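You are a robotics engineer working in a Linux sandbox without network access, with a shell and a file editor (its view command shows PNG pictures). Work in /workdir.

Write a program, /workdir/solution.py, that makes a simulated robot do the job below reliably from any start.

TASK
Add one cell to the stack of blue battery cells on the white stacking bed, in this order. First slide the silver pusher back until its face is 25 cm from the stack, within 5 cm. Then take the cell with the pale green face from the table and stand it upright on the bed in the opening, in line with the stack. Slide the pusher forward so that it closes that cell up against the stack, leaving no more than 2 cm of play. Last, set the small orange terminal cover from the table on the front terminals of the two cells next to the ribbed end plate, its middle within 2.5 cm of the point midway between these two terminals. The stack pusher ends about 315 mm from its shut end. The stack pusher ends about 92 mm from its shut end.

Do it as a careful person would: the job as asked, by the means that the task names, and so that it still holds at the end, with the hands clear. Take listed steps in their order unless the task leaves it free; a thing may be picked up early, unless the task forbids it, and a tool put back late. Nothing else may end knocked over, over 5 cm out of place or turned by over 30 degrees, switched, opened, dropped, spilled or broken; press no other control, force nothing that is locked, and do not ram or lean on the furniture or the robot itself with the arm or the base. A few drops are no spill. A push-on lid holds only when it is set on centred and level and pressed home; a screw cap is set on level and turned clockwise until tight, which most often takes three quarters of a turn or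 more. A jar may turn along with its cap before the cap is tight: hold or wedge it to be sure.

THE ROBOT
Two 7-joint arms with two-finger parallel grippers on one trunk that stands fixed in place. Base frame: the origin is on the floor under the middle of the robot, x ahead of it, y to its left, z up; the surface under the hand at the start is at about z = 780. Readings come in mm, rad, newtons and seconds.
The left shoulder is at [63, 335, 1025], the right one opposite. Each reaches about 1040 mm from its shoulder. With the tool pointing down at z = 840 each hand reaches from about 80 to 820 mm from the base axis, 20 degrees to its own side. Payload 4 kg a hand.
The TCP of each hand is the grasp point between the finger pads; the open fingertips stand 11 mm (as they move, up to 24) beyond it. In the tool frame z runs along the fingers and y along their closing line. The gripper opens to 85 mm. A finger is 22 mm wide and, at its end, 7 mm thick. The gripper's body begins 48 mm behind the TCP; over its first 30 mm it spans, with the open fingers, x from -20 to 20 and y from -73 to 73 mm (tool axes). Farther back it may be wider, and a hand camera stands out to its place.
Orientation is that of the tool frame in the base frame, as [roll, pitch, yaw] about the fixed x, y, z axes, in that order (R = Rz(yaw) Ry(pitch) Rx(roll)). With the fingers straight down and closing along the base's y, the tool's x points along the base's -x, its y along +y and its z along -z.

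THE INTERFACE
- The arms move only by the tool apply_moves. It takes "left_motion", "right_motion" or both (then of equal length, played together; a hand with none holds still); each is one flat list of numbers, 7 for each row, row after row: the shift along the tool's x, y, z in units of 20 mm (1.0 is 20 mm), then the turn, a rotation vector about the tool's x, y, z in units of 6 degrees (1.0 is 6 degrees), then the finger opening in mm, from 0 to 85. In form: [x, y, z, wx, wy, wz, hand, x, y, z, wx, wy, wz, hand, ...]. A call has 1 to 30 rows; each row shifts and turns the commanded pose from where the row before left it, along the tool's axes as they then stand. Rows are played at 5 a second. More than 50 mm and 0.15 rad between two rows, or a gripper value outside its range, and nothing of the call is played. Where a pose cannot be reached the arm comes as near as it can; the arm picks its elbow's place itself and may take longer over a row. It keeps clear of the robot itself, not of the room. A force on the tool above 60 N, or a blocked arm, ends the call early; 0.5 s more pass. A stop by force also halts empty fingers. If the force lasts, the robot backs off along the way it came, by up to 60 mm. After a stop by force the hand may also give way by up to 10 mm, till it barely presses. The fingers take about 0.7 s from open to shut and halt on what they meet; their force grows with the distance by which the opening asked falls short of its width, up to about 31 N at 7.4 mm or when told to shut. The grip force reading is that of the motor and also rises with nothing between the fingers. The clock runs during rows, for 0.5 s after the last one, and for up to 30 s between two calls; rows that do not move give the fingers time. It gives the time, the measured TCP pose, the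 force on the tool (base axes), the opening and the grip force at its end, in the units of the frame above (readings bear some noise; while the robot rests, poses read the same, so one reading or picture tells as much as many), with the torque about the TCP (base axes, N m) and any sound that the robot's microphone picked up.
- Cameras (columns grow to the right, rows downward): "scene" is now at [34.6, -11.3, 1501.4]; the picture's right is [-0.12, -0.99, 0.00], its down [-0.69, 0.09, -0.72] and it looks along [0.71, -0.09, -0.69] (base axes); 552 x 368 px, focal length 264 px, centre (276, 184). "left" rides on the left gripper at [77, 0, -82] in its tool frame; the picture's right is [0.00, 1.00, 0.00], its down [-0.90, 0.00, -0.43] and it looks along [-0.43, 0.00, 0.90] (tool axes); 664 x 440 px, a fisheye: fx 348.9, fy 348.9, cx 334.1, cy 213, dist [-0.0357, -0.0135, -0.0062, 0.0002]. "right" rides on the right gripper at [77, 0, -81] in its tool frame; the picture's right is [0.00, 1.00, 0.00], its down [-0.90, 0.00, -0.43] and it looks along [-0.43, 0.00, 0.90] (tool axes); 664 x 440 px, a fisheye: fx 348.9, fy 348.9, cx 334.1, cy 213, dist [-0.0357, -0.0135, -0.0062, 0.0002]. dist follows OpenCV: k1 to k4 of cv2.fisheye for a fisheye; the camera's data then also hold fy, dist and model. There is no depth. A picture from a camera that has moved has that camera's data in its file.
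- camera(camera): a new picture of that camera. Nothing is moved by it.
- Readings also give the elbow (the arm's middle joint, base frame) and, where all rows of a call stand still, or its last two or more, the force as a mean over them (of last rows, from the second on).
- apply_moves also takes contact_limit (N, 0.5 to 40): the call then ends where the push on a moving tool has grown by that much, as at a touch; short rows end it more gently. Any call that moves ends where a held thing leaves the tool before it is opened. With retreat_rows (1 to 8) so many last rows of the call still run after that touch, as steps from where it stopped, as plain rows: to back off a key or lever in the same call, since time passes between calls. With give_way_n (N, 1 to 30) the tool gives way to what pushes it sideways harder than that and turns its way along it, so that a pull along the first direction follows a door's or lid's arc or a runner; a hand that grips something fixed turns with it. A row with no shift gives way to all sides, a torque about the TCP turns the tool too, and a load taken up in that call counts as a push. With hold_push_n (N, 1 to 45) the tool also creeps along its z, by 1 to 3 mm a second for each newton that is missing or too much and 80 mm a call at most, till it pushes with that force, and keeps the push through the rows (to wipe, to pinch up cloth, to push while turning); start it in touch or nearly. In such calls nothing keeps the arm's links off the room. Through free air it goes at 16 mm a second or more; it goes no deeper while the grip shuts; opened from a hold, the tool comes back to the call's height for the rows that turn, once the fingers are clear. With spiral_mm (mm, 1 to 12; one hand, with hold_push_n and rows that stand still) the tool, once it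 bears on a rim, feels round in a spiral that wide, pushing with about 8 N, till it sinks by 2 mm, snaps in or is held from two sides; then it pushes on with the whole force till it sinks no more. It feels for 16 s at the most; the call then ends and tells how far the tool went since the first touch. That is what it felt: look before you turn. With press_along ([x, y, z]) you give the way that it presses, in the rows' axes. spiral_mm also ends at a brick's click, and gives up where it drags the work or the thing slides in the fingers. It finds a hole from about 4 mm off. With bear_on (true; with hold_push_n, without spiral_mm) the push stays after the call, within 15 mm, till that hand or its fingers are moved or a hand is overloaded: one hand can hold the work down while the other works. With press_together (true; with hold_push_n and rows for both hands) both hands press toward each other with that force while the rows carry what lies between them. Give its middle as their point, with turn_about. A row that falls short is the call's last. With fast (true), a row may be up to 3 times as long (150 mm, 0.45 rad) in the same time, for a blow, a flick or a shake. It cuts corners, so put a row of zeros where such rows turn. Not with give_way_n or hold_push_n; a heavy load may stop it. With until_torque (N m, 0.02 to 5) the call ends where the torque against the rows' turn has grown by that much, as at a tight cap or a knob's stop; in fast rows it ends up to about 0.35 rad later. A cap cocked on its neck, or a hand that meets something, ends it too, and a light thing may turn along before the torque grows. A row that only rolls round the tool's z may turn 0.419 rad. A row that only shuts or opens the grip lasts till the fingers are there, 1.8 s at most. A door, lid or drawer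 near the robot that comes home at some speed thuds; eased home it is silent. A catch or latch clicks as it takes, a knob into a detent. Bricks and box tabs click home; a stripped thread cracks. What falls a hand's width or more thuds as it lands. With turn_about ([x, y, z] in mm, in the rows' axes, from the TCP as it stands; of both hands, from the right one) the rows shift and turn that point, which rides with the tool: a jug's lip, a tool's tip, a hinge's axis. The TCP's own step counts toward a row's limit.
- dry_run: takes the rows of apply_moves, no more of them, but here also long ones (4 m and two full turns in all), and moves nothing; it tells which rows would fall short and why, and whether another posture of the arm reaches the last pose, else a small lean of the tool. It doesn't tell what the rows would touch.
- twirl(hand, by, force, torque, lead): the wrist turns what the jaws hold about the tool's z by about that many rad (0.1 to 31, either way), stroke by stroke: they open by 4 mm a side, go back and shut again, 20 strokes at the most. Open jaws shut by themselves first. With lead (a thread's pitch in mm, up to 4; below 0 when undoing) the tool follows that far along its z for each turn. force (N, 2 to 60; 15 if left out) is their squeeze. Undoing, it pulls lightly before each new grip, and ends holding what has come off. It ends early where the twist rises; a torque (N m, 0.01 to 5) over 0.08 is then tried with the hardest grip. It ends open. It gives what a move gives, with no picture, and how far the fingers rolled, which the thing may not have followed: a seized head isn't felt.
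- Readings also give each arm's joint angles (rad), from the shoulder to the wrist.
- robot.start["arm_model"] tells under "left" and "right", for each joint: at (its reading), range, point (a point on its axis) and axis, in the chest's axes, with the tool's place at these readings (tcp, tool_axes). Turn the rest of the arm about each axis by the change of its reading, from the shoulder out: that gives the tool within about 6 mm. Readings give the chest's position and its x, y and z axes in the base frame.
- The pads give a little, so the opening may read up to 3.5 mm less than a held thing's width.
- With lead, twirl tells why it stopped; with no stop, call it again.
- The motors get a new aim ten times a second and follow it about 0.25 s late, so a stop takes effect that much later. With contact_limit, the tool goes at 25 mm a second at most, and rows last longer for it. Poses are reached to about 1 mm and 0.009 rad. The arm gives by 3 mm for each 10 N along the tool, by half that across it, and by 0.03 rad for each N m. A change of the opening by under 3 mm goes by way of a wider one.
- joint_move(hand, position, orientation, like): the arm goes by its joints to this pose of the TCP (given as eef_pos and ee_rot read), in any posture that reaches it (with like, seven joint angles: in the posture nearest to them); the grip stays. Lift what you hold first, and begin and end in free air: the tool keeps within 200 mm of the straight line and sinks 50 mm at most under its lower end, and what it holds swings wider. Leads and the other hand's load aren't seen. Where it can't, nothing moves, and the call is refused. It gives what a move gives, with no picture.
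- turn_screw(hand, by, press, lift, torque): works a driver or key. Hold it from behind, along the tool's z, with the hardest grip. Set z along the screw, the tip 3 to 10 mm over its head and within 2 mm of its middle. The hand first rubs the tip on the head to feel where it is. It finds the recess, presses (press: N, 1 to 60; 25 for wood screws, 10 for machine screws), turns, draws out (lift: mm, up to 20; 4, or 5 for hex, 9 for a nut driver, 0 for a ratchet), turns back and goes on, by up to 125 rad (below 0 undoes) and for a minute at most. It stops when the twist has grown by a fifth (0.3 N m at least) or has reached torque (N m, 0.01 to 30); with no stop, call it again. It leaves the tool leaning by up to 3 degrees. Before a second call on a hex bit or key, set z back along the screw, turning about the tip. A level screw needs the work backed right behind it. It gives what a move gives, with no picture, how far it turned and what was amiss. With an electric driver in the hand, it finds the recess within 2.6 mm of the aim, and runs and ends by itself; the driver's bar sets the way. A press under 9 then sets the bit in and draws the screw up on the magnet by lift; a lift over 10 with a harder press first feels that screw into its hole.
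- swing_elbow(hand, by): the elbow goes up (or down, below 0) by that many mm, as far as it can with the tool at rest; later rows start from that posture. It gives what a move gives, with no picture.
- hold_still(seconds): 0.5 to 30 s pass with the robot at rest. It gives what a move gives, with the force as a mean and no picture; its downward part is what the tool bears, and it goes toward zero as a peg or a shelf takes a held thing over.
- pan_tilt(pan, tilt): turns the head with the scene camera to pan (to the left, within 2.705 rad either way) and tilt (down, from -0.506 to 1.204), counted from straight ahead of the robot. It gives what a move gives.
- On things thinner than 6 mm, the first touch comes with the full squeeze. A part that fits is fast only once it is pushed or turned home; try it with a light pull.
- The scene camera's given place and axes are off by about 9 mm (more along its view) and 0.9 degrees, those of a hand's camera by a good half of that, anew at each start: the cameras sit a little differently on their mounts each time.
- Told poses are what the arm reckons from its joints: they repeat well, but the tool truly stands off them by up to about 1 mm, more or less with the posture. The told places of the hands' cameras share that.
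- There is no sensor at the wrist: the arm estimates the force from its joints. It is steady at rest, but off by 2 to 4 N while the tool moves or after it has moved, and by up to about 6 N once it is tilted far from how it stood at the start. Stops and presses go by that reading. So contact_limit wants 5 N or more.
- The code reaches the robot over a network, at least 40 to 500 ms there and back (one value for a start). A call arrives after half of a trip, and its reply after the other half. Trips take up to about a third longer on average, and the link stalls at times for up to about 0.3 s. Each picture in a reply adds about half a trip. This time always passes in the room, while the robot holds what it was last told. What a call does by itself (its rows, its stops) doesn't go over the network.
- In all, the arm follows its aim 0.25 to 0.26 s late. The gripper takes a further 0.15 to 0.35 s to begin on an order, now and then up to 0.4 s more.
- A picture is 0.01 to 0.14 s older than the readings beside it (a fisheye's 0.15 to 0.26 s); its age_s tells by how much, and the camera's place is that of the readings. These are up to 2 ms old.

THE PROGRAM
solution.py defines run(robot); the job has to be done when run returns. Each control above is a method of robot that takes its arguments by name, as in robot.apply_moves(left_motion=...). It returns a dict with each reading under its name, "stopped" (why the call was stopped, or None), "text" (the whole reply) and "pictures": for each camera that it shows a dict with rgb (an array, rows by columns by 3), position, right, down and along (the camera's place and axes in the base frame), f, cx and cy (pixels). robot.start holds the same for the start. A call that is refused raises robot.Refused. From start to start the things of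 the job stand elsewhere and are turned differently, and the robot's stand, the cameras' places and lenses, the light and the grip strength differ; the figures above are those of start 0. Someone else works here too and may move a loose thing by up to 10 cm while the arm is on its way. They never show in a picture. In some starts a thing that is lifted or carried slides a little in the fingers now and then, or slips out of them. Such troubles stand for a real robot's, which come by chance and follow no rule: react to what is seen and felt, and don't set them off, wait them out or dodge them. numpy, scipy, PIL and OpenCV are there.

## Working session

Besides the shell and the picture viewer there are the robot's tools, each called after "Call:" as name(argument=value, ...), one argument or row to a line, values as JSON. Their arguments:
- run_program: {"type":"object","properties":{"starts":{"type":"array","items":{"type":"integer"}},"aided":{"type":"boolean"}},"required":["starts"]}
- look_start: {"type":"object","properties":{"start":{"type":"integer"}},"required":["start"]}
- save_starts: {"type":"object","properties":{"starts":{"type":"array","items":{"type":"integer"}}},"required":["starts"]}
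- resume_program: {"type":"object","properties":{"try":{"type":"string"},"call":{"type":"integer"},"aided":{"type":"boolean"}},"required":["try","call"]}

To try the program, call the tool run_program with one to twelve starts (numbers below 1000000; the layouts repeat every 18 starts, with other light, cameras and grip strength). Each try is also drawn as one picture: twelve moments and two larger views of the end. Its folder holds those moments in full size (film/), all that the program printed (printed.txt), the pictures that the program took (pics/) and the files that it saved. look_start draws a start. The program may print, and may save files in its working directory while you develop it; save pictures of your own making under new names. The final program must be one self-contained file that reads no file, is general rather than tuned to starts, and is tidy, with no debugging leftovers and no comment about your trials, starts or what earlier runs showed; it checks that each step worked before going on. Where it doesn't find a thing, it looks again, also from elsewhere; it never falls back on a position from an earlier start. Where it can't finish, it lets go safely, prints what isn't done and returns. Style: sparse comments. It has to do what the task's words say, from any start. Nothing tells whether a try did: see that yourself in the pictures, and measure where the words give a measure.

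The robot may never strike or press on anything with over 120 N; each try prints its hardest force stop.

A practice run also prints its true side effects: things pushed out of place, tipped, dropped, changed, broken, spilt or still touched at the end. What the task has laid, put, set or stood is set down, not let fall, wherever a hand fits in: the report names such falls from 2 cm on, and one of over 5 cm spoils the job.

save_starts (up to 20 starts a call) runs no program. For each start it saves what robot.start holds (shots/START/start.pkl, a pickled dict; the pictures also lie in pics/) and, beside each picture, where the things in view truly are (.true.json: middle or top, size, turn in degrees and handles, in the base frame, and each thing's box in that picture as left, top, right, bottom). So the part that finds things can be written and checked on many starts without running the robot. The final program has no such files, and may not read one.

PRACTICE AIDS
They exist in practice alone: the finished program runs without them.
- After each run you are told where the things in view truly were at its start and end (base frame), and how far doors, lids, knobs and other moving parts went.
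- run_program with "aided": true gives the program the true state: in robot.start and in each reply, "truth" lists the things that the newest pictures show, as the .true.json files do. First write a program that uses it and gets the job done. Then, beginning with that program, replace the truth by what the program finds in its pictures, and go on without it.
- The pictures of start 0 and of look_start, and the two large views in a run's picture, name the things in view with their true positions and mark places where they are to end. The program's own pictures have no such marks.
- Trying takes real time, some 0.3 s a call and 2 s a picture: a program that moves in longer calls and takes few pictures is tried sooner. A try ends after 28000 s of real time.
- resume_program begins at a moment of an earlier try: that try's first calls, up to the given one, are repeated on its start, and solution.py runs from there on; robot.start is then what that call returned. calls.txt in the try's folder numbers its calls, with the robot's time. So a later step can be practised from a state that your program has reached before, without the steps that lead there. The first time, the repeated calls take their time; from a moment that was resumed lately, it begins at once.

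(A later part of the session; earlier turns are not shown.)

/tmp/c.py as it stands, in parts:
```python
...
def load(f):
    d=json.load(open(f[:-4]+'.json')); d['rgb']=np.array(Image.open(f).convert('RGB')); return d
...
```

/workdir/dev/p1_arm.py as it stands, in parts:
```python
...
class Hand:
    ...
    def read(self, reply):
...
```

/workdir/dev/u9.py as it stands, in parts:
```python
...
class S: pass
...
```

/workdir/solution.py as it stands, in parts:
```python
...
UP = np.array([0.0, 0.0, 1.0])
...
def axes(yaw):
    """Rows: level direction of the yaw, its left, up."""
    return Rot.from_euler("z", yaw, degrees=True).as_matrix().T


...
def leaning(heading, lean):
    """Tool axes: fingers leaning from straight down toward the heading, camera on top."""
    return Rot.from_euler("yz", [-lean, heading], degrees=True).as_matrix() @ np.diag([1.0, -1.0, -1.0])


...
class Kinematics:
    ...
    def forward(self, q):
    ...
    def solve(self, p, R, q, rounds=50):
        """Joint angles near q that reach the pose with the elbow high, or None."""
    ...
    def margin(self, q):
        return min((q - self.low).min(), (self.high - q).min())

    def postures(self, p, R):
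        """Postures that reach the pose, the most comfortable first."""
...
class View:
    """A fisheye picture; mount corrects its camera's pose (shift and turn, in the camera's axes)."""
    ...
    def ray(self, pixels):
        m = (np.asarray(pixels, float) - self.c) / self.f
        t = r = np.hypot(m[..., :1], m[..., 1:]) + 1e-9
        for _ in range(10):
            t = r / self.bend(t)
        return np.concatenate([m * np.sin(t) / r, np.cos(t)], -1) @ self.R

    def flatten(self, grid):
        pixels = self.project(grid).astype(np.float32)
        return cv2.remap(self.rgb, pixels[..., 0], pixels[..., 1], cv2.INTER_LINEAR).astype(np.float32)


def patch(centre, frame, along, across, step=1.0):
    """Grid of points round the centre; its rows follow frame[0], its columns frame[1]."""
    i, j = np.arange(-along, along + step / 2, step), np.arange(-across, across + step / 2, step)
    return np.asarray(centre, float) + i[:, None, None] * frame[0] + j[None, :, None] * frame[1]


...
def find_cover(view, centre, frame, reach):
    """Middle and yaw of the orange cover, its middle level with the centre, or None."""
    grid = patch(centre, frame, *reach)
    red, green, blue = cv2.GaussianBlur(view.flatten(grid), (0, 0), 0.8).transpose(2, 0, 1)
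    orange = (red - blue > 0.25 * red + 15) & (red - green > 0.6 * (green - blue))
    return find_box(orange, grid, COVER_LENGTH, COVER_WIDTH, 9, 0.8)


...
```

View /tmp/m121.png

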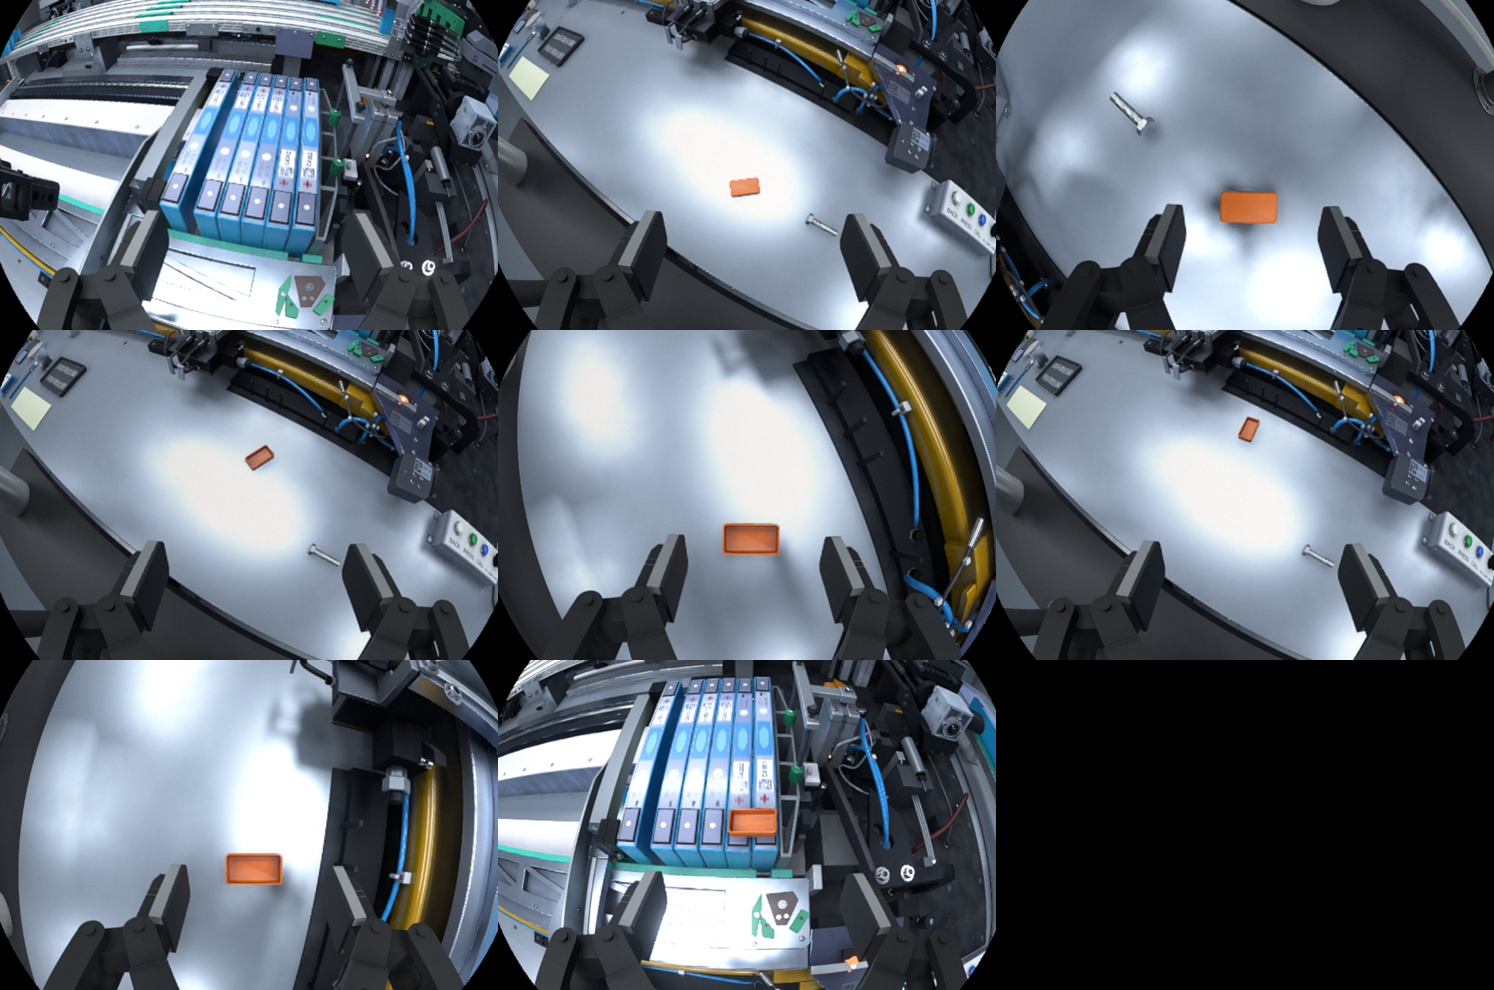

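```bash
cd /workdir; ls; ls dev; cat build.sh final.sh; cat dev/t_cover.py; grep -n "DEV" dev/p*.py | cut -c1-200; ls shots | head -40
```

```text
__pycache__
build.sh
dev
ev.sh
final.sh
lg.sh
pics
runs
shots
solution.py
start0
tab.py
cal1.pkl
cal16.pkl
cal5.pkl
cal8.pkl
cam.py
e1.py
e2.py
e3.py
e4.py
e5.py
e6.py
k1.py
kin.py
l1.py
l2.py
lib0.py
log.txt
mont.py
mount0.npy
p0_head.py
p1_arm.py
p2_vis.py
p3_station.py
p4_job.py
t1.py
t2.py
t3.py
t4.py
t5.py
t6.py
t7.py
t8.py
t_cover.py
t_lie.py
t_load.py
t_tilt.py
t_topple.py
t_up.py
u1.py
u2.py
u3.py
u4.py
u5.py
u6.py
u7.py
u8.py
u9.py
vis.py
cd /workdir && cat dev/p0_head.py dev/p1_arm.py dev/p2_vis.py dev/p3_station.py dev/p4_job.py $1 > solution.py && python -m py_compile solution.py && wc -l solution.py
cd /workdir && cat dev/p0_head.py dev/p1_arm.py dev/p2_vis.py dev/p3_station.py dev/p4_job.py | grep -v "# DEV$" > solution.py && python -m py_compile solution.py && wc -l solution.py


def run(robot):
    left, right = Hand(robot, "left"), Hand(robot, "right")
    park(left, True)
    station = survey(right)
    for u, v, w, turn in ((-80, -45, 0, -35), (-95, -50, 0, 80)):
        while not take_cover(right, *locate_cover(right, station)):
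            pass
        p, R = holding_cover(station.at(u, v, w + 6), turn, 30)
        log("GO", right.go(p + 15 * UP, R))
        set_down(right, p, R, 7)
        right.let_go(12)
        log("PLACED")
        fit_cover(right, station)
        log("FITTED")
        right.look()
dev/p0_head.py:13:LOG = open("log.txt", "w")  # DEV
dev/p0_head.py:14:def log(*a): print(*a, file=LOG, flush=True)  # DEV
dev/p0_head.py:15:np.set_printoptions(precision=1, suppress=True, linewidth=200)  # DEV
dev/p1_arm.py:81:        log("   .", self.name, reply["clock"], self.p, "off", (self.p - getattr(self, "aim", [self.p])[0]).round(1), "F", self.force, "w", self.width, self.q.round(1), self.stopped or
dev/p1_arm.py:126:            log("   dry", text[:150])  # DEV
dev/p1_arm.py:142:                log("   refused", q)  # DEV
dev/p1_arm.py:154:        log(" go", self.name, p, round(bearing(R[:, 0])), round(np.degrees(np.arccos(-R[2, 2]))))  # DEV
dev/p1_arm.py:195:        log("   truth", [(t["name"][:9], t.get("centre"), t.get("now"), t.get("yaw"), t.get("tilt")) for t in reply.get("truth", []) if t["name"][:7] in ("green-f", "stack p", "termi
dev/p1_arm.py:203:                log(" found", found)  # DEV
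dev/p2_vis.py:77:    log("   band", top, round(before, 2), round(band, 2), round(after, 2), blue[66:115].min(), blue[66:115].mean())  # DEV
dev/p2_vis.py:99:    log("   depth", np.array(points).tolist() and np.array(points).round(1).tolist())  # DEV
dev/p2_vis.py:115:        log("   blob", corners.mean(0), size, round(filled, 2)) if 0.6 < size[0] / length < 1.5 and size[1] > width / 2 else 0  # DEV
dev/p2_vis.py:139:    log("   lying", len(points), *((np.mean(points, 0), np.std(points, 0), sorted(set(yaws))) if points else ()))  # DEV
dev/p3_station.py:64:    log(" coarse", len(marks), station.origin, station.yaw, station.cells)  # DEV
dev/p3_station.py:80:        log(" survey", len(dots), len(marks), len(terminals), hand.mount, station.origin, round(station.yaw, 2), station.cells, round(station.first_top, 1))  # DEV
dev/p4_job.py:9:        log(" face", beside, face)  # DEV
dev/p4_job.py:58:    log(" gaps", gaps)  # DEV
dev/p4_job.py:126:    log(" terminal", spot, dots - spot)  # DEV
dev/p4_job.py:173:                right.look()  # DEV
dev/p4_job.py:218:    hand.look()  # DEV
dev/p4_job.py:258:        hand.look()  # DEV
dev/p4_job.py:268:    log(" in line?", station.of(near), station.of(far))  # DEV
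dev/p4_job.py:325:        log(" cover", found)  # DEV
dev/p4_job.py:350:        hand.look()  # DEV
0
1
10
11
12
13
14
15
16
17
2
3
4
5
6
7
8
9
```

```bash
cd /workdir; ls shots/0 shots/0/pics; python -c "
import json
d=json.load(open('shots/0/pics/000_scene.true.json'))
for t in (d if isinstance(d,list) else d.get('things',d)): print(t)
"
```

```text
shots/0:
pics
start.pkl

shots/0/pics:
000_left.json
000_left.png
000_left.true.json
000_right.json
000_right.png
000_right.true.json
000_scene.json
000_scene.png
000_scene.true.json
{'name': 'stack pusher', 'centre': [738.0, 81.0, 899.0], 'handles': [[680.0, 89.0, 952.0]], 'moves': 'slides', 'axis': [0.0, -1.0, 0.0], 'now': -80.0, 'shut_open': [90.0, -500.0], 'box': [181, 105, 248, 240]}
{'name': 'green-faced battery cell', 'centre': [414.0, 89.0, 827.0], 'size': [300.0, 26.0, 95.0], 'yaw': 109.0, 'tilt': 0, 'foot_top_z': [780.0, 875.0], 'box': [165, 232, 275, 298]}
{'name': 'stacking bed', 'centre': [891.0, 307.0, 872.0], 'size': [1206.0, 283.0, 4.0], 'yaw': -90.0, 'tilt': 0, 'foot_top_z': [870.0, 874.0], 'box': [0, 125, 325, 185]}
{'name': 'terminal cover', 'centre': [431.0, -199.0, 786.0], 'size': [47.0, 26.0, 12.0], 'yaw': 94.0, 'tilt': 0, 'foot_top_z': [780.0, 792.0], 'box': [313, 248, 330, 260]}
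{'name': 'first two front terminals', 'top': [776.0, -221.0, 973.0], 'size': [56.0, 40.0], 'yaw': -90.0}
{'name': 'bolt', 'centre': [452.0, -350.0, 789.0], 'size': [58.0, 20.0, 17.0], 'yaw': -90.0, 'tilt': 0, 'foot_top_z': [780.0, 797.0], 'box': [357, 240, 376, 246]}
```

View /workdir/start0/pics/000_scene.png

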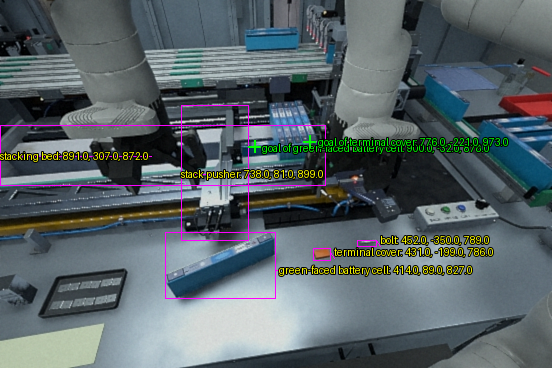

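```bash
cd /workdir; cat runs/030_start121/pics/211_right.json; echo; sed -n 1,30p dev/u9.py; cat > dev/c1.py <<'EOF'
import sys, glob, json, pickle
sys.path.insert(0, '/workdir')
import numpy as np, cv2
import solution as S
from PIL import Image
def load(f):
    d = json.load(open(f[:-4] + '.json')); d['rgb'] = np.array(Image.open(f).convert('RGB'))
    return S.View(d, np.zeros(6))
if __name__ == '__main__':
    out = []
    for f in sorted(glob.glob('runs/*/pics/*_right.png')):
        im = cv2.imread(f).astype(np.float32); b, g, r = im.transpose(2, 0, 1)
        m = ((r - b > 0.25 * r + 15) & (r - g > 0.6 * (g - b))).astype(np.uint8)
        n, lab, st, cen = cv2.connectedComponentsWithStats(cv2.morphologyEx(m, cv2.MORPH_OPEN, np.ones((3, 3))))
        if n < 2: continue
        k = 1 + st[1:, 4].argmax()
        if st[k, 4] > 1200: out.append((f, st[k], cen[k]))
    print(len(out)); pickle.dump(out, open('dev/closeups.pkl', 'wb'))
    tiles = []
    for f, st, c in out:
        im = cv2.imread(f); t = cv2.getRectSubPix(im, (110, 80), tuple(map(float, c)))
        cv2.putText(t, f.split('/')[1].replace('_start', '-') + ':' + f.split('/')[-1][:3], (1, 9), 0, 0.3, (0, 255, 0)); tiles.append(t)
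    while len(tiles) % 14: tiles.append(tiles[0] * 0)
    cv2.imwrite('/tmp/cu.png', np.vstack([np.hstack(tiles[i:i + 14]) for i in range(0, len(tiles), 14)]))
EOF
python dev/c1.py
```

```text
{"position": [448.7, -154.8, 1005.3], "right": [0.9158, -0.4016, 0.0012], "down": [-0.4002, -0.9129, -0.0802], "along": [0.0333, 0.0729, -0.9968], "f": 348.9, "cx": 334.1, "cy": 213.0, "fy": 348.9, "dist": [-0.0357, -0.0135, -0.0062, 0.0002], "model": "fisheye", "age_s": 0.24}
import glob, pickle, time
from cam import load
exec(open('../solution.py').read())
for f in [sorted(glob.glob(d+'/pics/*_right.png'))[1] for d in sorted(glob.glob('../runs/008*')+glob.glob('../runs/01[01]*'))]:
    t=time.time()
    d=find_terminals(View(load(f),np.zeros(6)),patch([880,-150,970],axes(0),280,280))
    m,p=stack_pattern(d,np.arange(0.94,1.07,0.015)); st=Station(m,p)
    print(f,len(d),len(m),st.origin,round(st.yaw,2),st.cells,round(time.time()-t,1))
class S: pass
st=Station(*pickle.load(open('cal16.pkl','rb'))[1:])
for f in sorted(glob.glob('../runs/011_start16/pics/*_right.png'))[-6:]:
    print(gap_to_stack(View(load(f),pickle.load(open('cal16.pkl','rb'))[0]),st))
218
```

View /tmp/cu.png

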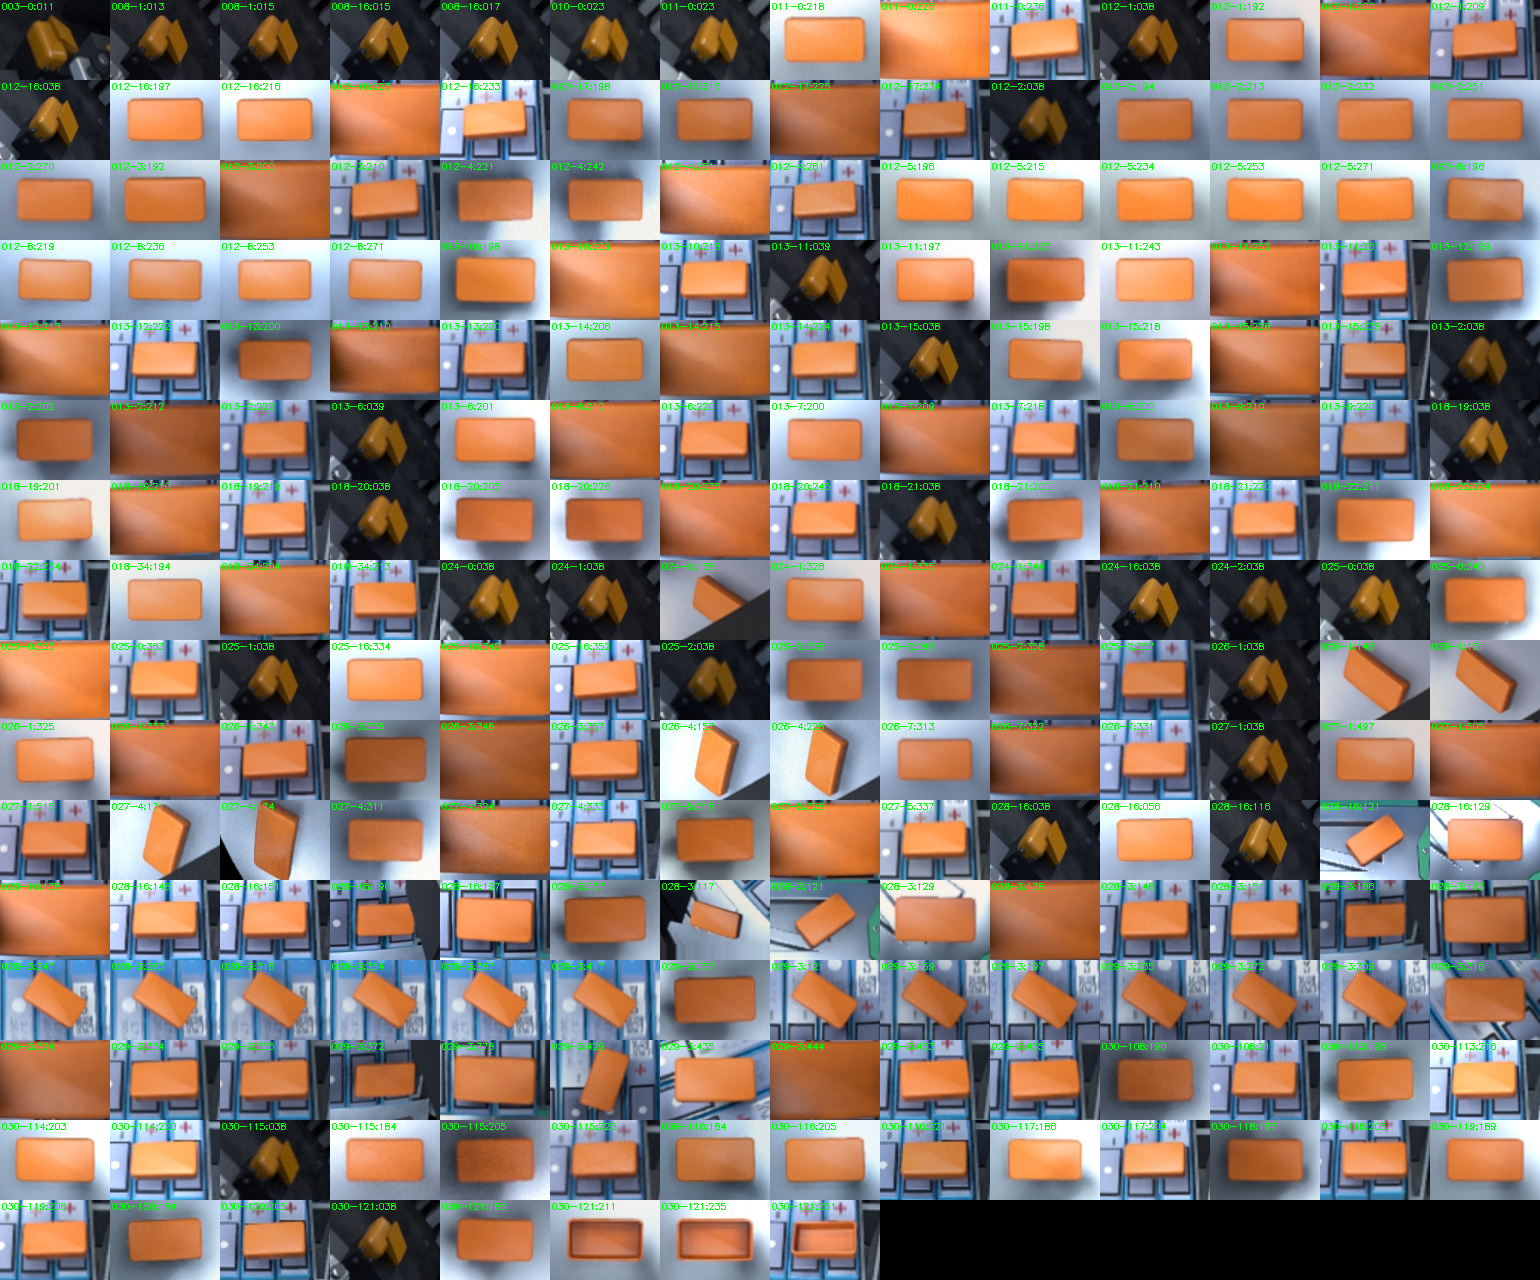

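```bash
cd /workdir; md5sum solution.py; cp solution.py dev/final_030.py; mkdir -p dev/bak030; cp dev/p?_*.py dev/bak030/; cat > dev/c2.py <<'EOF'
import sys, pickle
sys.path.insert(0, '/workdir'); sys.path.insert(0, '/workdir/dev')
import numpy as np, cv2
import solution as S
from c1 import load
def groove(view, middle, yaw):
    grey = view.flatten(S.patch(middle + 6 * S.UP, S.axes(yaw), 30, 20, step=0.5))[..., :2].mean(2)
    res = []
    for line in (grey[:, 30:51].mean(1), grey[35:86].mean(0)):
        res.append(line)
    return res
rows = []
for f, st, c in pickle.load(open('dev/closeups.pkl', 'rb')):
    v = load(f); r = v.ray(c)
    for z in (786, 979, 908):
        if v.p[2] < z + 100: continue
        mid = v.p + r * (z - v.p[2]) / r[2]
        found = S.find_cover(v, mid, S.axes(0), (60, 60))
        if found is not None: break
    else: continue
    rows.append((f, found, groove(v, *found)))
print(len(rows))
import matplotlib; matplotlib.use('Agg'); import matplotlib.pyplot as plt
fig, ax = plt.subplots(2, 1, figsize=(12, 10))
for f, found, lines in rows:
    inv = '030_start121' in f and int(f.split('/')[-1][:3]) > 200
    for a, l in zip(ax, lines):
        a.plot(np.arange(len(l)) / 2 - (len(l) - 1) / 4, l / l[len(l) // 2], 'r' if inv else 'b', alpha=1 if inv else 0.15); a.set_ylim(0.4, 1.6)
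plt.savefig('/tmp/pl.png')
EOF
python dev/c2.py
```

```text
483fa97f2e95628cb186f6dd821c284b  solution.py
175Traceback (most recent call last):
  File "/workdir/dev/c2.py", line 23, in <module>
    import matplotlib; matplotlib.use('Agg'); import matplotlib.pyplot as plt
    ^^^^^^^^^^^^^^^^^
ModuleNotFoundError: No module named 'matplotlib'
```

```bash
cd /workdir; python - <<'EOF'
s=open('dev/c2.py').read()
s=s[:s.index('import matplotlib')]+'''
im = np.full((900, 1200, 3), 255, np.uint8)
for f, found, lines in rows:
    inv = '030_start121' in f and int(f.split('/')[-1][:3]) > 200
    for k, l in enumerate(lines):
        x = 600 + 19 * (np.arange(len(l)) / 2 - (len(l) - 1) / 4); y = 225 + 450 * k - 350 * np.clip(l / l[len(l) // 2] - 1, -0.6, 0.6)
        cv2.polylines(im, [np.int32(np.c_[x, y])], False, (0, 0, 255) if inv else (230, 190, 150), 2 if inv else 1)
cv2.imwrite('/tmp/pl.png', im)
'''
open('dev/c2.py','w').write(s)
EOF
python dev/c2.py
```

```text
175
```

View /tmp/pl.png

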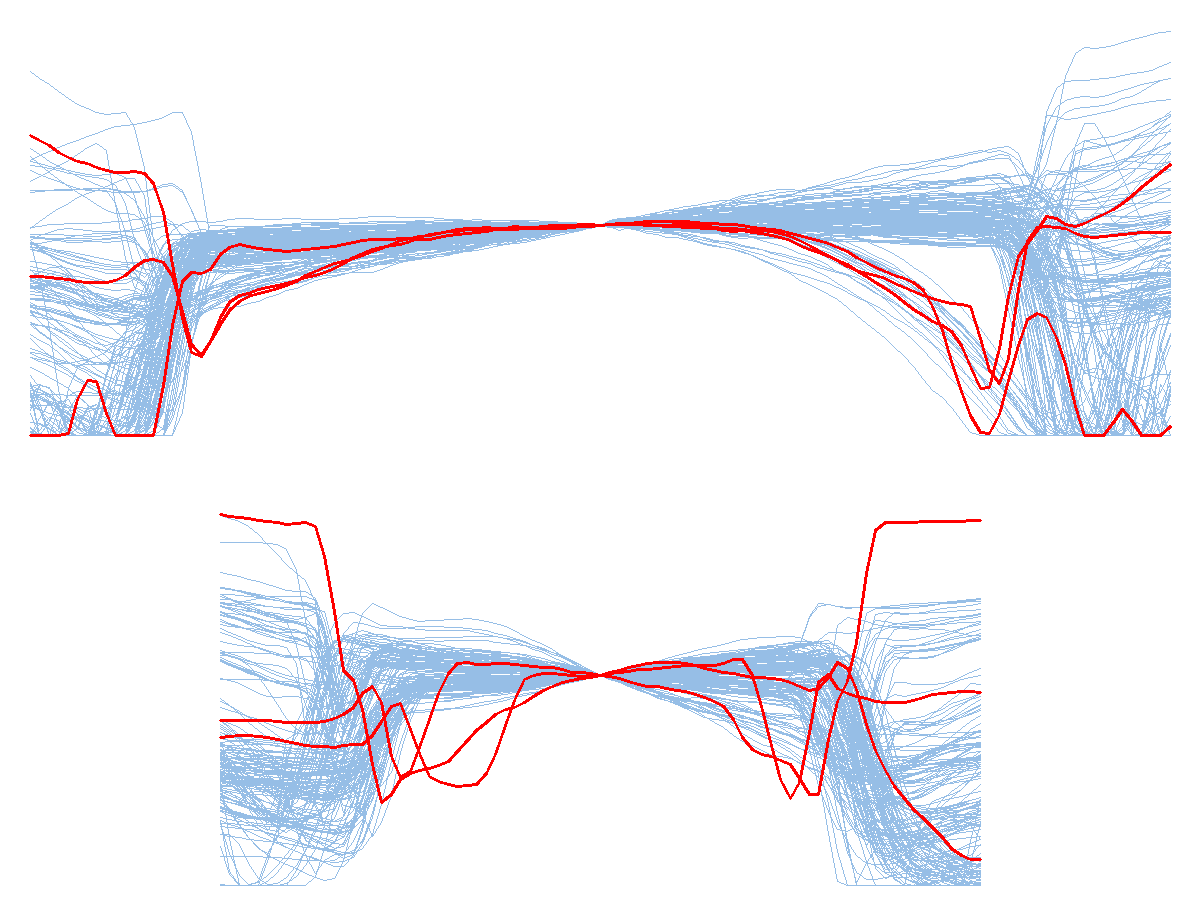

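```bash
cd /workdir; cat > dev/c3.py <<'EOF'
import sys, pickle
sys.path.insert(0, '/workdir')
import numpy as np
from solution import *
np.set_printoptions(precision=2, suppress=True, linewidth=200)
start = pickle.load(open('shots/0/start.pkl', 'rb'))
K = Kinematics(start, 'right')
print(K.low, K.high)
for spot in ([400, 88], [400, -50], [400, -120], [450, 0]):
    for h in (-30, 0, 20, 45, 70, 90, 110, 140, 180):
        p = np.array([*spot, 806.0])
        ps = K.postures(p + 150 * UP, leaning(h, 30))
        if not ps: print(spot, h, 'none'); continue
        q, ms, el = ps[0], [], []
        for lean in (30, 15, 0, -15, -30, -15, 0, 15, 30, 45, 60):
            q2 = K.solve(p, leaning(h, lean), q)
            if q2 is None: ms.append(-1); continue
            q = q2; ms.append(K.margin(q)); el.append(q[5])
        print(spot, h, 'margin', np.array(ms), 'q6', min(el).round(2), max(el).round(2), 'elbow', K.forward(q)[2][3].round())
EOF
python dev/c3.py; python - <<'EOF'
import json,glob
for s in range(18):
    d=json.load(open(f'/workdir/shots/{s}/pics/000_scene.true.json'))
    d=d if isinstance(d,list) else d['things']
    print(s,[(t['name'][:6],t.get('centre')) for t in d if t['name'][:4] in('bolt','term','stac','gree')])
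EOF
```

```text
[-3.05 -2.2  -3.05  0.03 -3.05 -2.04 -3.05] [3.05 2.2  3.05 2.53 3.05 2.04 3.05]
[400, 88] -30 margin [0.87 1.02 1.05 1.09 0.93 1.08 1.05 1.01 0.87 0.66 0.52] q6 0.87 1.35 elbow [ 144.   37. 1214.]
[400, 88] 0 margin [0.71 0.86 1.05 0.89 0.57 0.89 1.05 0.86 0.71 0.51 0.21] q6 0.48 1.47 elbow [ 136.    8. 1265.]
[400, 88] 20 margin [0.55 0.78 1.05 0.79 0.39 0.79 1.05 0.78 0.56 0.38 0.32] q6 -0.96 1.65 elbow [ 121.    4. 1274.]
[400, 88] 45 margin [0.46 0.74 1.05 0.73 0.27 0.73 1.05 0.74 0.46 0.25 0.12] q6 -1.31 1.78 elbow [ 298.  -76. 1262.]
[400, 88] 70 margin [0.51 0.76 1.05 0.74 0.3  0.75 1.05 0.76 0.51 0.32 0.21] q6 -1.02 1.74 elbow [ 388. -213. 1261.]
[400, 88] 90 margin [0.63 0.82 1.05 0.8  0.43 0.8  1.05 0.82 0.63 0.51 0.45] q6 -0.23 1.61 elbow [ 450. -424. 1153.]
[400, 88] 110 margin [0.8  0.9  1.05 0.9  0.61 0.89 1.05 0.9  0.8  0.75 0.4 ] q6 0.53 1.43 elbow [ 417. -282. 1242.]
[400, 88] 140 margin [1.03 1.06 1.05 1.07 0.94 1.07 1.05 1.07 1.05 0.83 0.69] q6 0.87 1.34 elbow [ 435. -225. 1185.]
[400, 88] 180 margin [ 0.57  0.72  0.93  0.86  0.71  0.86  0.99  0.74  0.57  0.23 -1.  ] q6 0.6 1.81 elbow [ 406. -117. 1134.]
[400, -50] -30 margin [0.56 0.61 0.69 0.8  0.94 0.8  0.68 0.6  0.56 0.37 0.25] q6 0.64 1.03 elbow [ 116.   13. 1263.]
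[400, -50] 0 margin [ 0.31  0.48  0.69  0.91  0.75  0.91  0.68  0.48  0.31  0.13 -1.  ] q6 0.39 1.29 elbow [ 262. -111. 1322.]
[400, -50] 20 margin [ 0.18  0.42  0.68  0.96  0.64  0.96  0.69  0.43  0.18  0.01 -1.  ] q6 -0.89 1.4 elbow [ 225. -100. 1337.]
[400, -50] 45 margin [ 0.16  0.41  0.68  0.97  0.59  0.97  0.69  0.41  0.15 -1.   -1.  ] q6 -0.32 1.45 elbow [ 247. -208. 1382.]
[400, -50] 70 margin [0.26 0.46 0.68 0.93 0.64 0.94 0.69 0.46 0.26 0.11 0.06] q6 -0.97 1.4 elbow [ 415. -391. 1243.]
[400, -50] 90 margin [0.41 0.52 0.68 0.87 0.75 0.87 0.69 0.53 0.41 0.35 0.35] q6 0.07 1.29 elbow [ 379. -588. 1121.]
[400, -50] 110 margin [0.58 0.61 0.68 0.79 0.9  0.79 0.69 0.61 0.58 0.59 0.38] q6 0.52 1.14 elbow [ 410. -403. 1247.]
[400, -50] 140 margin [0.84 0.75 0.68 0.65 0.65 0.65 0.69 0.76 0.85 0.66 0.54] q6 0.67 1.36 elbow [ 439. -325. 1207.]
[400, -50] 180 margin [0.47 0.59 0.68 0.48 0.31 0.48 0.69 0.63 0.48 0.42 0.12] q6 0.39 1.92 elbow [ 451. -209. 1123.]
[400, -120] -30 margin [0.37 0.44 0.55 0.69 0.85 0.69 0.55 0.44 0.37 0.22 0.11] q6 0.54 1.02 elbow [  79.   17. 1262.]
[400, -120] 0 margin [ 0.14  0.33  0.55  0.78  0.8   0.78  0.55  0.32  0.11 -1.   -1.  ] q6 -0.17 1.25 elbow [ 111.  -73. 1355.]
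[400, -120] 20 margin [ 0.03  0.28  0.55  0.81  0.71  0.81  0.55  0.28  0.03 -1.   -1.  ] q6 -0.39 1.33 elbow [ 201. -160. 1384.]
[400, -120] 45 margin [ 0.05  0.29  0.54  0.81  0.69  0.81  0.55  0.29  0.05 -1.   -1.  ] q6 -0.38 1.35 elbow [ 273. -278. 1384.]
[400, -120] 70 margin [0.19 0.35 0.55 0.76 0.76 0.77 0.55 0.35 0.19 0.08 0.06] q6 -0.85 1.28 elbow [ 384. -486. 1244.]
[400, -120] 90 margin [0.35 0.42 0.55 0.7  0.87 0.7  0.55 0.43 0.35 0.33 0.28] q6 0.22 1.17 elbow [ 349. -574. 1209.]
[400, -120] 110 margin [0.52 0.51 0.55 0.62 0.72 0.62 0.55 0.52 0.52 0.57 0.38] q6 0.53 1.03 elbow [ 394. -455. 1248.]
[400, -120] 140 margin [0.75 0.65 0.55 0.48 0.46 0.48 0.55 0.65 0.78 0.59 0.49] q6 0.6 1.39 elbow [ 435. -375. 1212.]
[400, -120] 180 margin [0.4  0.52 0.55 0.32 0.11 0.32 0.55 0.56 0.41 0.38 0.18] q6 -0.17 1.86 elbow [ 457. -260. 1147.]
[450, 0] -30 margin [0.8  0.85 0.94 1.07 0.87 1.06 0.94 0.85 0.8  0.54 0.36] q6 0.77 1.21 elbow [ 191.    4. 1246.]
[450, 0] 0 margin [0.52 0.72 0.94 0.9  0.56 0.91 0.94 0.72 0.54 0.32 0.09] q6 0.19 1.48 elbow [ 286.  -57. 1252.]
[450, 0] 20 margin [0.4  0.66 0.94 0.83 0.43 0.83 0.94 0.66 0.4  0.22 0.13] q6 -1.3 1.61 elbow [ 275.  -58. 1264.]
[450, 0] 45 margin [0.38 0.64 0.94 0.8  0.37 0.8  0.94 0.65 0.38 0.17 0.04] q6 -1.36 1.67 elbow [ 395. -201. 1245.]
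[450, 0] 70 margin [0.48 0.69 0.94 0.83 0.45 0.83 0.94 0.69 0.48 0.32 0.24] q6 -0.88 1.59 elbow [ 410. -340. 1258.]
[450, 0] 90 margin [0.62 0.75 0.94 0.91 0.58 0.9  0.94 0.76 0.62 0.54 0.3 ] q6 0.18 1.46 elbow [ 417. -493. 1177.]
[450, 0] 110 margin [0.8  0.85 0.94 1.01 0.76 1.   0.94 0.85 0.81 0.8  0.5 ] q6 0.63 1.28 elbow [ 424. -354. 1234.]
[450, 0] 140 margin [0.92 1.01 0.94 0.9  0.91 0.91 0.94 1.01 0.94 0.76 0.57] q6 0.81 1.48 elbow [ 452. -285. 1172.]
[450, 0] 180 margin [ 0.5   0.59  0.81  0.72  0.54  0.72  0.88  0.62  0.5   0.19 -1.  ] q6 0.47 1.85 elbow [ 433. -172. 1141.]
0 [('stack ', [738.0, 81.0, 899.0]), ('green-', [414.0, 89.0, 827.0]), ('stacki', [891.0, 307.0, 872.0]), ('termin', [431.0, -199.0, 786.0]), ('bolt', [452.0, -350.0, 789.0])]
1 [('stack ', [738.0, 131.0, 899.0]), ('green-', [353.0, 149.0, 827.0]), ('stacki', [891.0, 357.0, 872.0]), ('termin', [355.0, -131.0, 786.0]), ('bolt', [383.0, -300.0, 789.0])]
2 [('stack ', [738.0, 131.0, 899.0]), ('green-', [338.0, 142.0, 827.0]), ('stacki', [891.0, 357.0, 872.0]), ('termin', [374.0, -167.0, 786.0]), ('bolt', [400.0, -300.0, 789.0])]
3 [('stack ', [738.0, 81.0, 899.0]), ('green-', [429.0, 116.0, 827.0]), ('stacki', [891.0, 307.0, 872.0]), ('termin', [412.0, -185.0, 786.0]), ('bolt', [408.0, -350.0, 789.0])]
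4 [('stack ', [738.0, 31.0, 899.0]), ('green-', [329.0, 30.0, 827.0]), ('stacki', [891.0, 257.0, 872.0]), ('termin', [324.0, -237.0, 786.0])]
5 [('stack ', [738.0, 31.0, 899.0]), ('green-', [348.0, 60.0, 827.0]), ('stacki', [891.0, 257.0, 872.0]), ('termin', [372.0, -265.0, 786.0]), ('bolt', [345.0, -400.0, 789.0])]
6 [('stack ', [738.0, 131.0, 899.0]), ('green-', [374.0, 127.0, 827.0]), ('stacki', [891.0, 357.0, 872.0]), ('termin', [379.0, -157.0, 786.0])]
7 [('stack ', [738.0, 81.0, 899.0]), ('green-', [446.0, 100.0, 827.0]), ('stacki', [891.0, 307.0, 872.0]), ('termin', [417.0, -181.0, 786.0])]
8 [('stack ', [738.0, 81.0, 899.0]), ('green-', [341.0, 91.0, 827.0]), ('stacki', [891.0, 307.0, 872.0]), ('termin', [342.0, -201.0, 786.0]), ('bolt', [372.0, -350.0, 789.0])]
9 [('stack ', [738.0, 81.0, 899.0]), ('green-', [389.0, 108.0, 827.0]), ('stacki', [891.0, 307.0, 872.0]), ('termin', [400.0, -202.0, 786.0]), ('bolt', [354.0, -350.0, 789.0])]
10 [('stack ', [738.0, 31.0, 899.0]), ('green-', [446.0, 31.0, 827.0]), ('stacki', [891.0, 257.0, 872.0]), ('termin', [427.0, -255.0, 786.0]), ('bolt', [463.0, -400.0, 789.0])]
11 [('stack ', [738.0, 81.0, 899.0]), ('green-', [383.0, 111.0, 827.0]), ('stacki', [891.0, 307.0, 872.0]), ('termin', [368.0, -200.0, 786.0]), ('bolt', [348.0, -350.0, 789.0])]
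12 [('stack ', [738.0, 31.0, 899.0]), ('green-', [394.0, 62.0, 827.0]), ('stacki', [891.0, 257.0, 872.0]), ('termin', [424.0, -239.0, 786.0])]
13 [('stack ', [738.0, 81.0, 899.0]), ('green-', [349.0, 118.0, 827.0]), ('stacki', [891.0, 307.0, 872.0]), ('termin', [340.0, -210.0, 786.0]), ('bolt', [347.0, -350.0, 789.0])]
14 [('stack ', [738.0, 131.0, 899.0]), ('green-', [402.0, 150.0, 827.0]), ('stacki', [891.0, 357.0, 872.0]), ('termin', [373.0, -134.0, 786.0]), ('bolt', [402.0, -300.0, 789.0])]
15 [('stack ', [738.0, 81.0, 899.0]), ('green-', [441.0, 100.0, 827.0]), ('stacki', [891.0, 307.0, 872.0]), ('termin', [429.0, -199.0, 786.0]), ('bolt', [441.0, -350.0, 789.0])]
16 [('stack ', [788.0, 131.0, 899.0]), ('green-', [514.0, 150.0, 827.0]), ('stacki', [941.0, 357.0, 872.0]), ('termin', [499.0, -134.0, 786.0]), ('bolt', [514.0, -300.0, 789.0])]
17 [('stack ', [738.0, 131.0, 899.0]), ('green-', [387.0, 169.0, 827.0]), ('stacki', [891.0, 357.0, 872.0]), ('termin', [375.0, -170.0, 786.0]), ('bolt', [397.0, -300.0, 789.0])]
```

```bash
cd /workdir; sed -n 292,400p dev/p4_job.py; sed -n 100,155p dev/p2_vis.py; cat lg.sh ev.sh
```

```text
    raise Failed("the cell could not be stood on the bed")


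# ---------------------------------------------------------------- the cover

def locate_cover(hand, station):
    """Middle and yaw of the cover: on the table, or where it may have come to rest on the machine."""
    table = [(station.at(-520, v, TABLE - station.origin[2]), (230, 280), 430, 30) for v in (-70, 210, -300, 480)]
    machine = [(station.at(u, -20, w), (reach, 190), 300 - w, 0)
               for u, w, reach in ((0, 0, 170), (-210, LEDGE, 85), (0, BED, 170))]
    for spot, reach, distance, heading in table[:3] + machine + table[3:]:
        middle = spot + COVER_HEIGHT / 2 * UP
        found = hand.search(lambda view: find_cover(view, middle, station.frame, reach), middle, heading, distance,
                            angles=((0, 18), (40, 30)))
        if found is not None:
            return found
    raise Failed("the cover was not found")


def holding_cover(middle, heading, lean):
    return middle - lean / 5 * axes(heading)[0] + (22 - lean / 15) * UP, leaning(heading, lean)


def take_cover(hand, middle, yaw):
    """Grips the cover by its ends, from whichever side is free, and lifts it; gives the hand's lean, or None."""
    for lean, heading in itertools.product((30, 45), headings(yaw + 90)):
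        p, R = holding_cover(middle, heading, lean)
        if not any(hand.arm.margin(q) > 0.08 for q in hand.arm.postures(p, R)):
            continue
        hand.opening = 66.0
        if not (hand.go(p + HOVER * UP, R, afresh=True) and hand.reaches((p, R))):
            continue
        found = find_cover(hand.look(), middle, axes(heading), (130, 130))
        log(" cover", found)  # DEV
        if found is None or np.linalg.norm(found[0] - middle) > 12 or abs(wrap(found[1] - yaw, 180)) > 15:
            return None
        p, R = holding_cover(found[0], heading + wrap(found[1] + 90 - heading, 180), lean)
        if hand.feel(p + 70 * UP, R) and hand.feel(p, R):
            hand.grip(0)
            if abs(hand.width - COVER_LENGTH) < 5 and hand.shift(25 * UP, step=8):
                return lean
            hand.let_go()
            return None
    return None


def fit_cover(hand, station):
    goal = station.at(-TERMINAL_OUT, station.cells[:2].mean(), max(station.first_top, 0) + COVER_HEIGHT / 2)
    for _ in range(6):
        lean = take_cover(hand, *locate_cover(hand, station))
        if lean is None:
            continue
        p, R = holding_cover(goal - [3, 3, 0] @ station.frame, station.yaw, lean)
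        way = [(at_level(hand.aim[0], p[2] + 35), hand.aim[1]), (p + 35 * UP, R), (p + 15 * UP, R)]
        if hand.reaches(*way):
            hand.move(*way, step=25, turn=5)
        else:
            hand.go(p + 15 * UP, R)
        hand.look()  # DEV
        if hand.width < COVER_WIDTH / 2:
            hand.let_go()
            continue
        set_down(hand, p, R, 7)
        hand.let_go(12)
        found = hand.search(lambda view: find_cover(view, goal, station.frame, (80, 80)), goal, station.yaw, 260)
        if found is not None and np.linalg.norm(found[0] - goal) < 15:
            return
    raise Failed("the cover could not be set on the terminals")


# ---------------------------------------------------------------- the job

def park(hand, afresh=False):
    hand.go(np.array([400, 480 * hand.arm.outward, CLEAR + 80]), leaning(0, 25), afresh)


def run(robot):
    left, right = Hand(robot, "left"), Hand(robot, "right")
    to_do = ["slide the pusher back", "stand the cell on the bed", "close the cell up", "set the cover on"]
    try:
        park(left, afresh=True)
        station = survey(right)
        face = open_pusher(left, station)
        to_do.pop(0)
        park(left)
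        load_cell(right, left, station)
        to_do.pop(0)
        u, v, turn, slant, distance = WATCH
        right.go(*viewing(station.at(u, v, 0), station.yaw + turn, slant, distance))
        close_pusher(left, right, station, face)
        to_do.pop(0)
        park(left)
        fit_cover(right, station)
        print("Done.")
    except (Failed, robot.Refused) as why:
        print(f"Stopped: {why}. Not done: {', '.join(to_do)}.")
    for hand in (left, right):
        if hand.opening == 0 and hand.width > 1:
            hand.ease()
            hand.shift((TABLE + 20 - hand.p[2]) * UP, step=5, contact_limit=10)
            hand.let_go()
        park(hand)
    for near, far in itertools.combinations(sorted(points, key=lambda point: point[0]), 2):
        if abs(np.linalg.norm(far - near) - 2 * TERMINAL_OUT) < 7 and -8 < near[2] - far[2] < 70:
            return near, far
    return None


def find_box(mask, grid, length, width, slack, least_fill):
    """Middle and yaw of a rectangle of about that size in the mask of a 1 mm grid, or None."""
    mask = cv2.morphologyEx(mask.astype(np.uint8), cv2.MORPH_OPEN, np.ones((3, 3)))
    steps = np.array([grid[0, 1], grid[1, 0]]) - grid[0, 0]
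    for outline in cv2.findContours(mask, cv2.RETR_EXTERNAL, cv2.CHAIN_APPROX_NONE)[0]:
        corners = grid[0, 0] + cv2.boxPoints(cv2.minAreaRect(outline)) @ steps
        short, long = sorted([corners[1] - corners[0], corners[2] - corners[1]], key=np.linalg.norm)
        size = np.linalg.norm([long, short], axis=1)
        filled = cv2.contourArea(outline) / (np.prod(size) + 1)
        log("   blob", corners.mean(0), size, round(filled, 2)) if 0.6 < size[0] / length < 1.5 and size[1] > width / 2 else 0  # DEV
        if np.all(np.abs(size - [length, width] - slack / 3) < slack) and filled > least_fill:
            return corners.mean(0), bearing(long)
    return None


def find_lying_cell(view, centre, reach):
    """Middle and yaw of the upper face of a cell on its side, or None. It is blue, or pale with two black stripes."""
    grid = patch(centre, axes(0), reach + 150, reach + 150)
    red, _, blue = cv2.GaussianBlur(view.flatten(grid), (0, 0), 1).transpose(2, 0, 1)
    for tint in (0.4, 0.3, 0.2, 0.12, 0.06):
        tinted = blue - red > tint * blue + 6
        lit = blue > 0.75 * cv2.dilate(blue * tinted, np.ones((31, 31)))
        found = find_box(tinted & lit, grid, CELL_LENGTH, CELL_HEIGHT, 13, 0.6)
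        if found is not None:
            return found
    points, yaws = [], []
    for yaw in range(0, 180, 2):
        grid = patch(centre, axes(yaw), reach + 150, reach + 50, step=2)
        red = cv2.blur(view.flatten(grid)[..., 0], (1, 5))
        line, face = cv2.dilate(red, np.ones((131, 1))), cv2.erode(red, np.ones((131, 25)))
        striped = np.maximum(np.roll(line, 19, 1), np.roll(line, -19, 1)) < 0.6 * face
        hits = grid[striped & (np.linalg.norm(grid - centre, axis=2) < reach)]
        points, yaws = points + list(hits), yaws + [yaw] * len(hits)
    log("   lying", len(points), *((np.mean(points, 0), np.std(points, 0), sorted(set(yaws))) if points else ()))  # DEV
    if len(points) < 4 or np.std(points, 0).max() > 15:
        return None
    return np.mean(points, 0), np.degrees(np.angle(np.exp(2j * np.radians(yaws)).sum())) / 2


def find_cover(view, centre, frame, reach):
    """Middle and yaw of the orange cover, its middle level with the centre, or None."""
    grid = patch(centre, frame, *reach)
    red, green, blue = cv2.GaussianBlur(view.flatten(grid), (0, 0), 0.8).transpose(2, 0, 1)
    orange = (red - blue > 0.25 * red + 15) & (red - green > 0.6 * (green - blue))
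    return find_box(orange, grid, COVER_LENGTH, COVER_WIDTH, 9, 0.8)
#!/bin/sh
# lg.sh run from-pattern count
sed -n "/$2/,\$p" /workdir/runs/$1/log.txt | grep -v "dry every" | sed -E "s/\('stack pus', \[[^]]*\], ([-0-9.]+), None, None\)/P \1/; s/\('green-fac', /C /; s/\('terminal ', /T /; s/None, //g; s/\.0([],)])/\1/g; s/np.float64//g; s/array//g; s/ +/ /g" | cut -c1-175 | head -${3:-60}
#!/bin/sh
# ev.sh run : notable events
grep -n "truth\|lying\|stopped\|refused\|fall short\|terminal \[\|found None\|gaps" /workdir/runs/$1/log.txt | sed -E "s/\('stack pus', \[[^]]*\], ([-0-9.]+), None, None\)/P \1/; s/\('green-fac', /C /; s/\('terminal ', /T /; s/None, //g; s/\.0([],)])/\1/g; s/np.float64//g; s/array//g; s/ +/ /g; s/off \[[^]]*\]//; s/\[[^]]*\] stopped in/STOP/; s/\((right|left) hand\)//" | awk '{k=$0; sub(/^[0-9]+:/,"",k); if (k!=p) print; p=k}' | cut -c1-150
```

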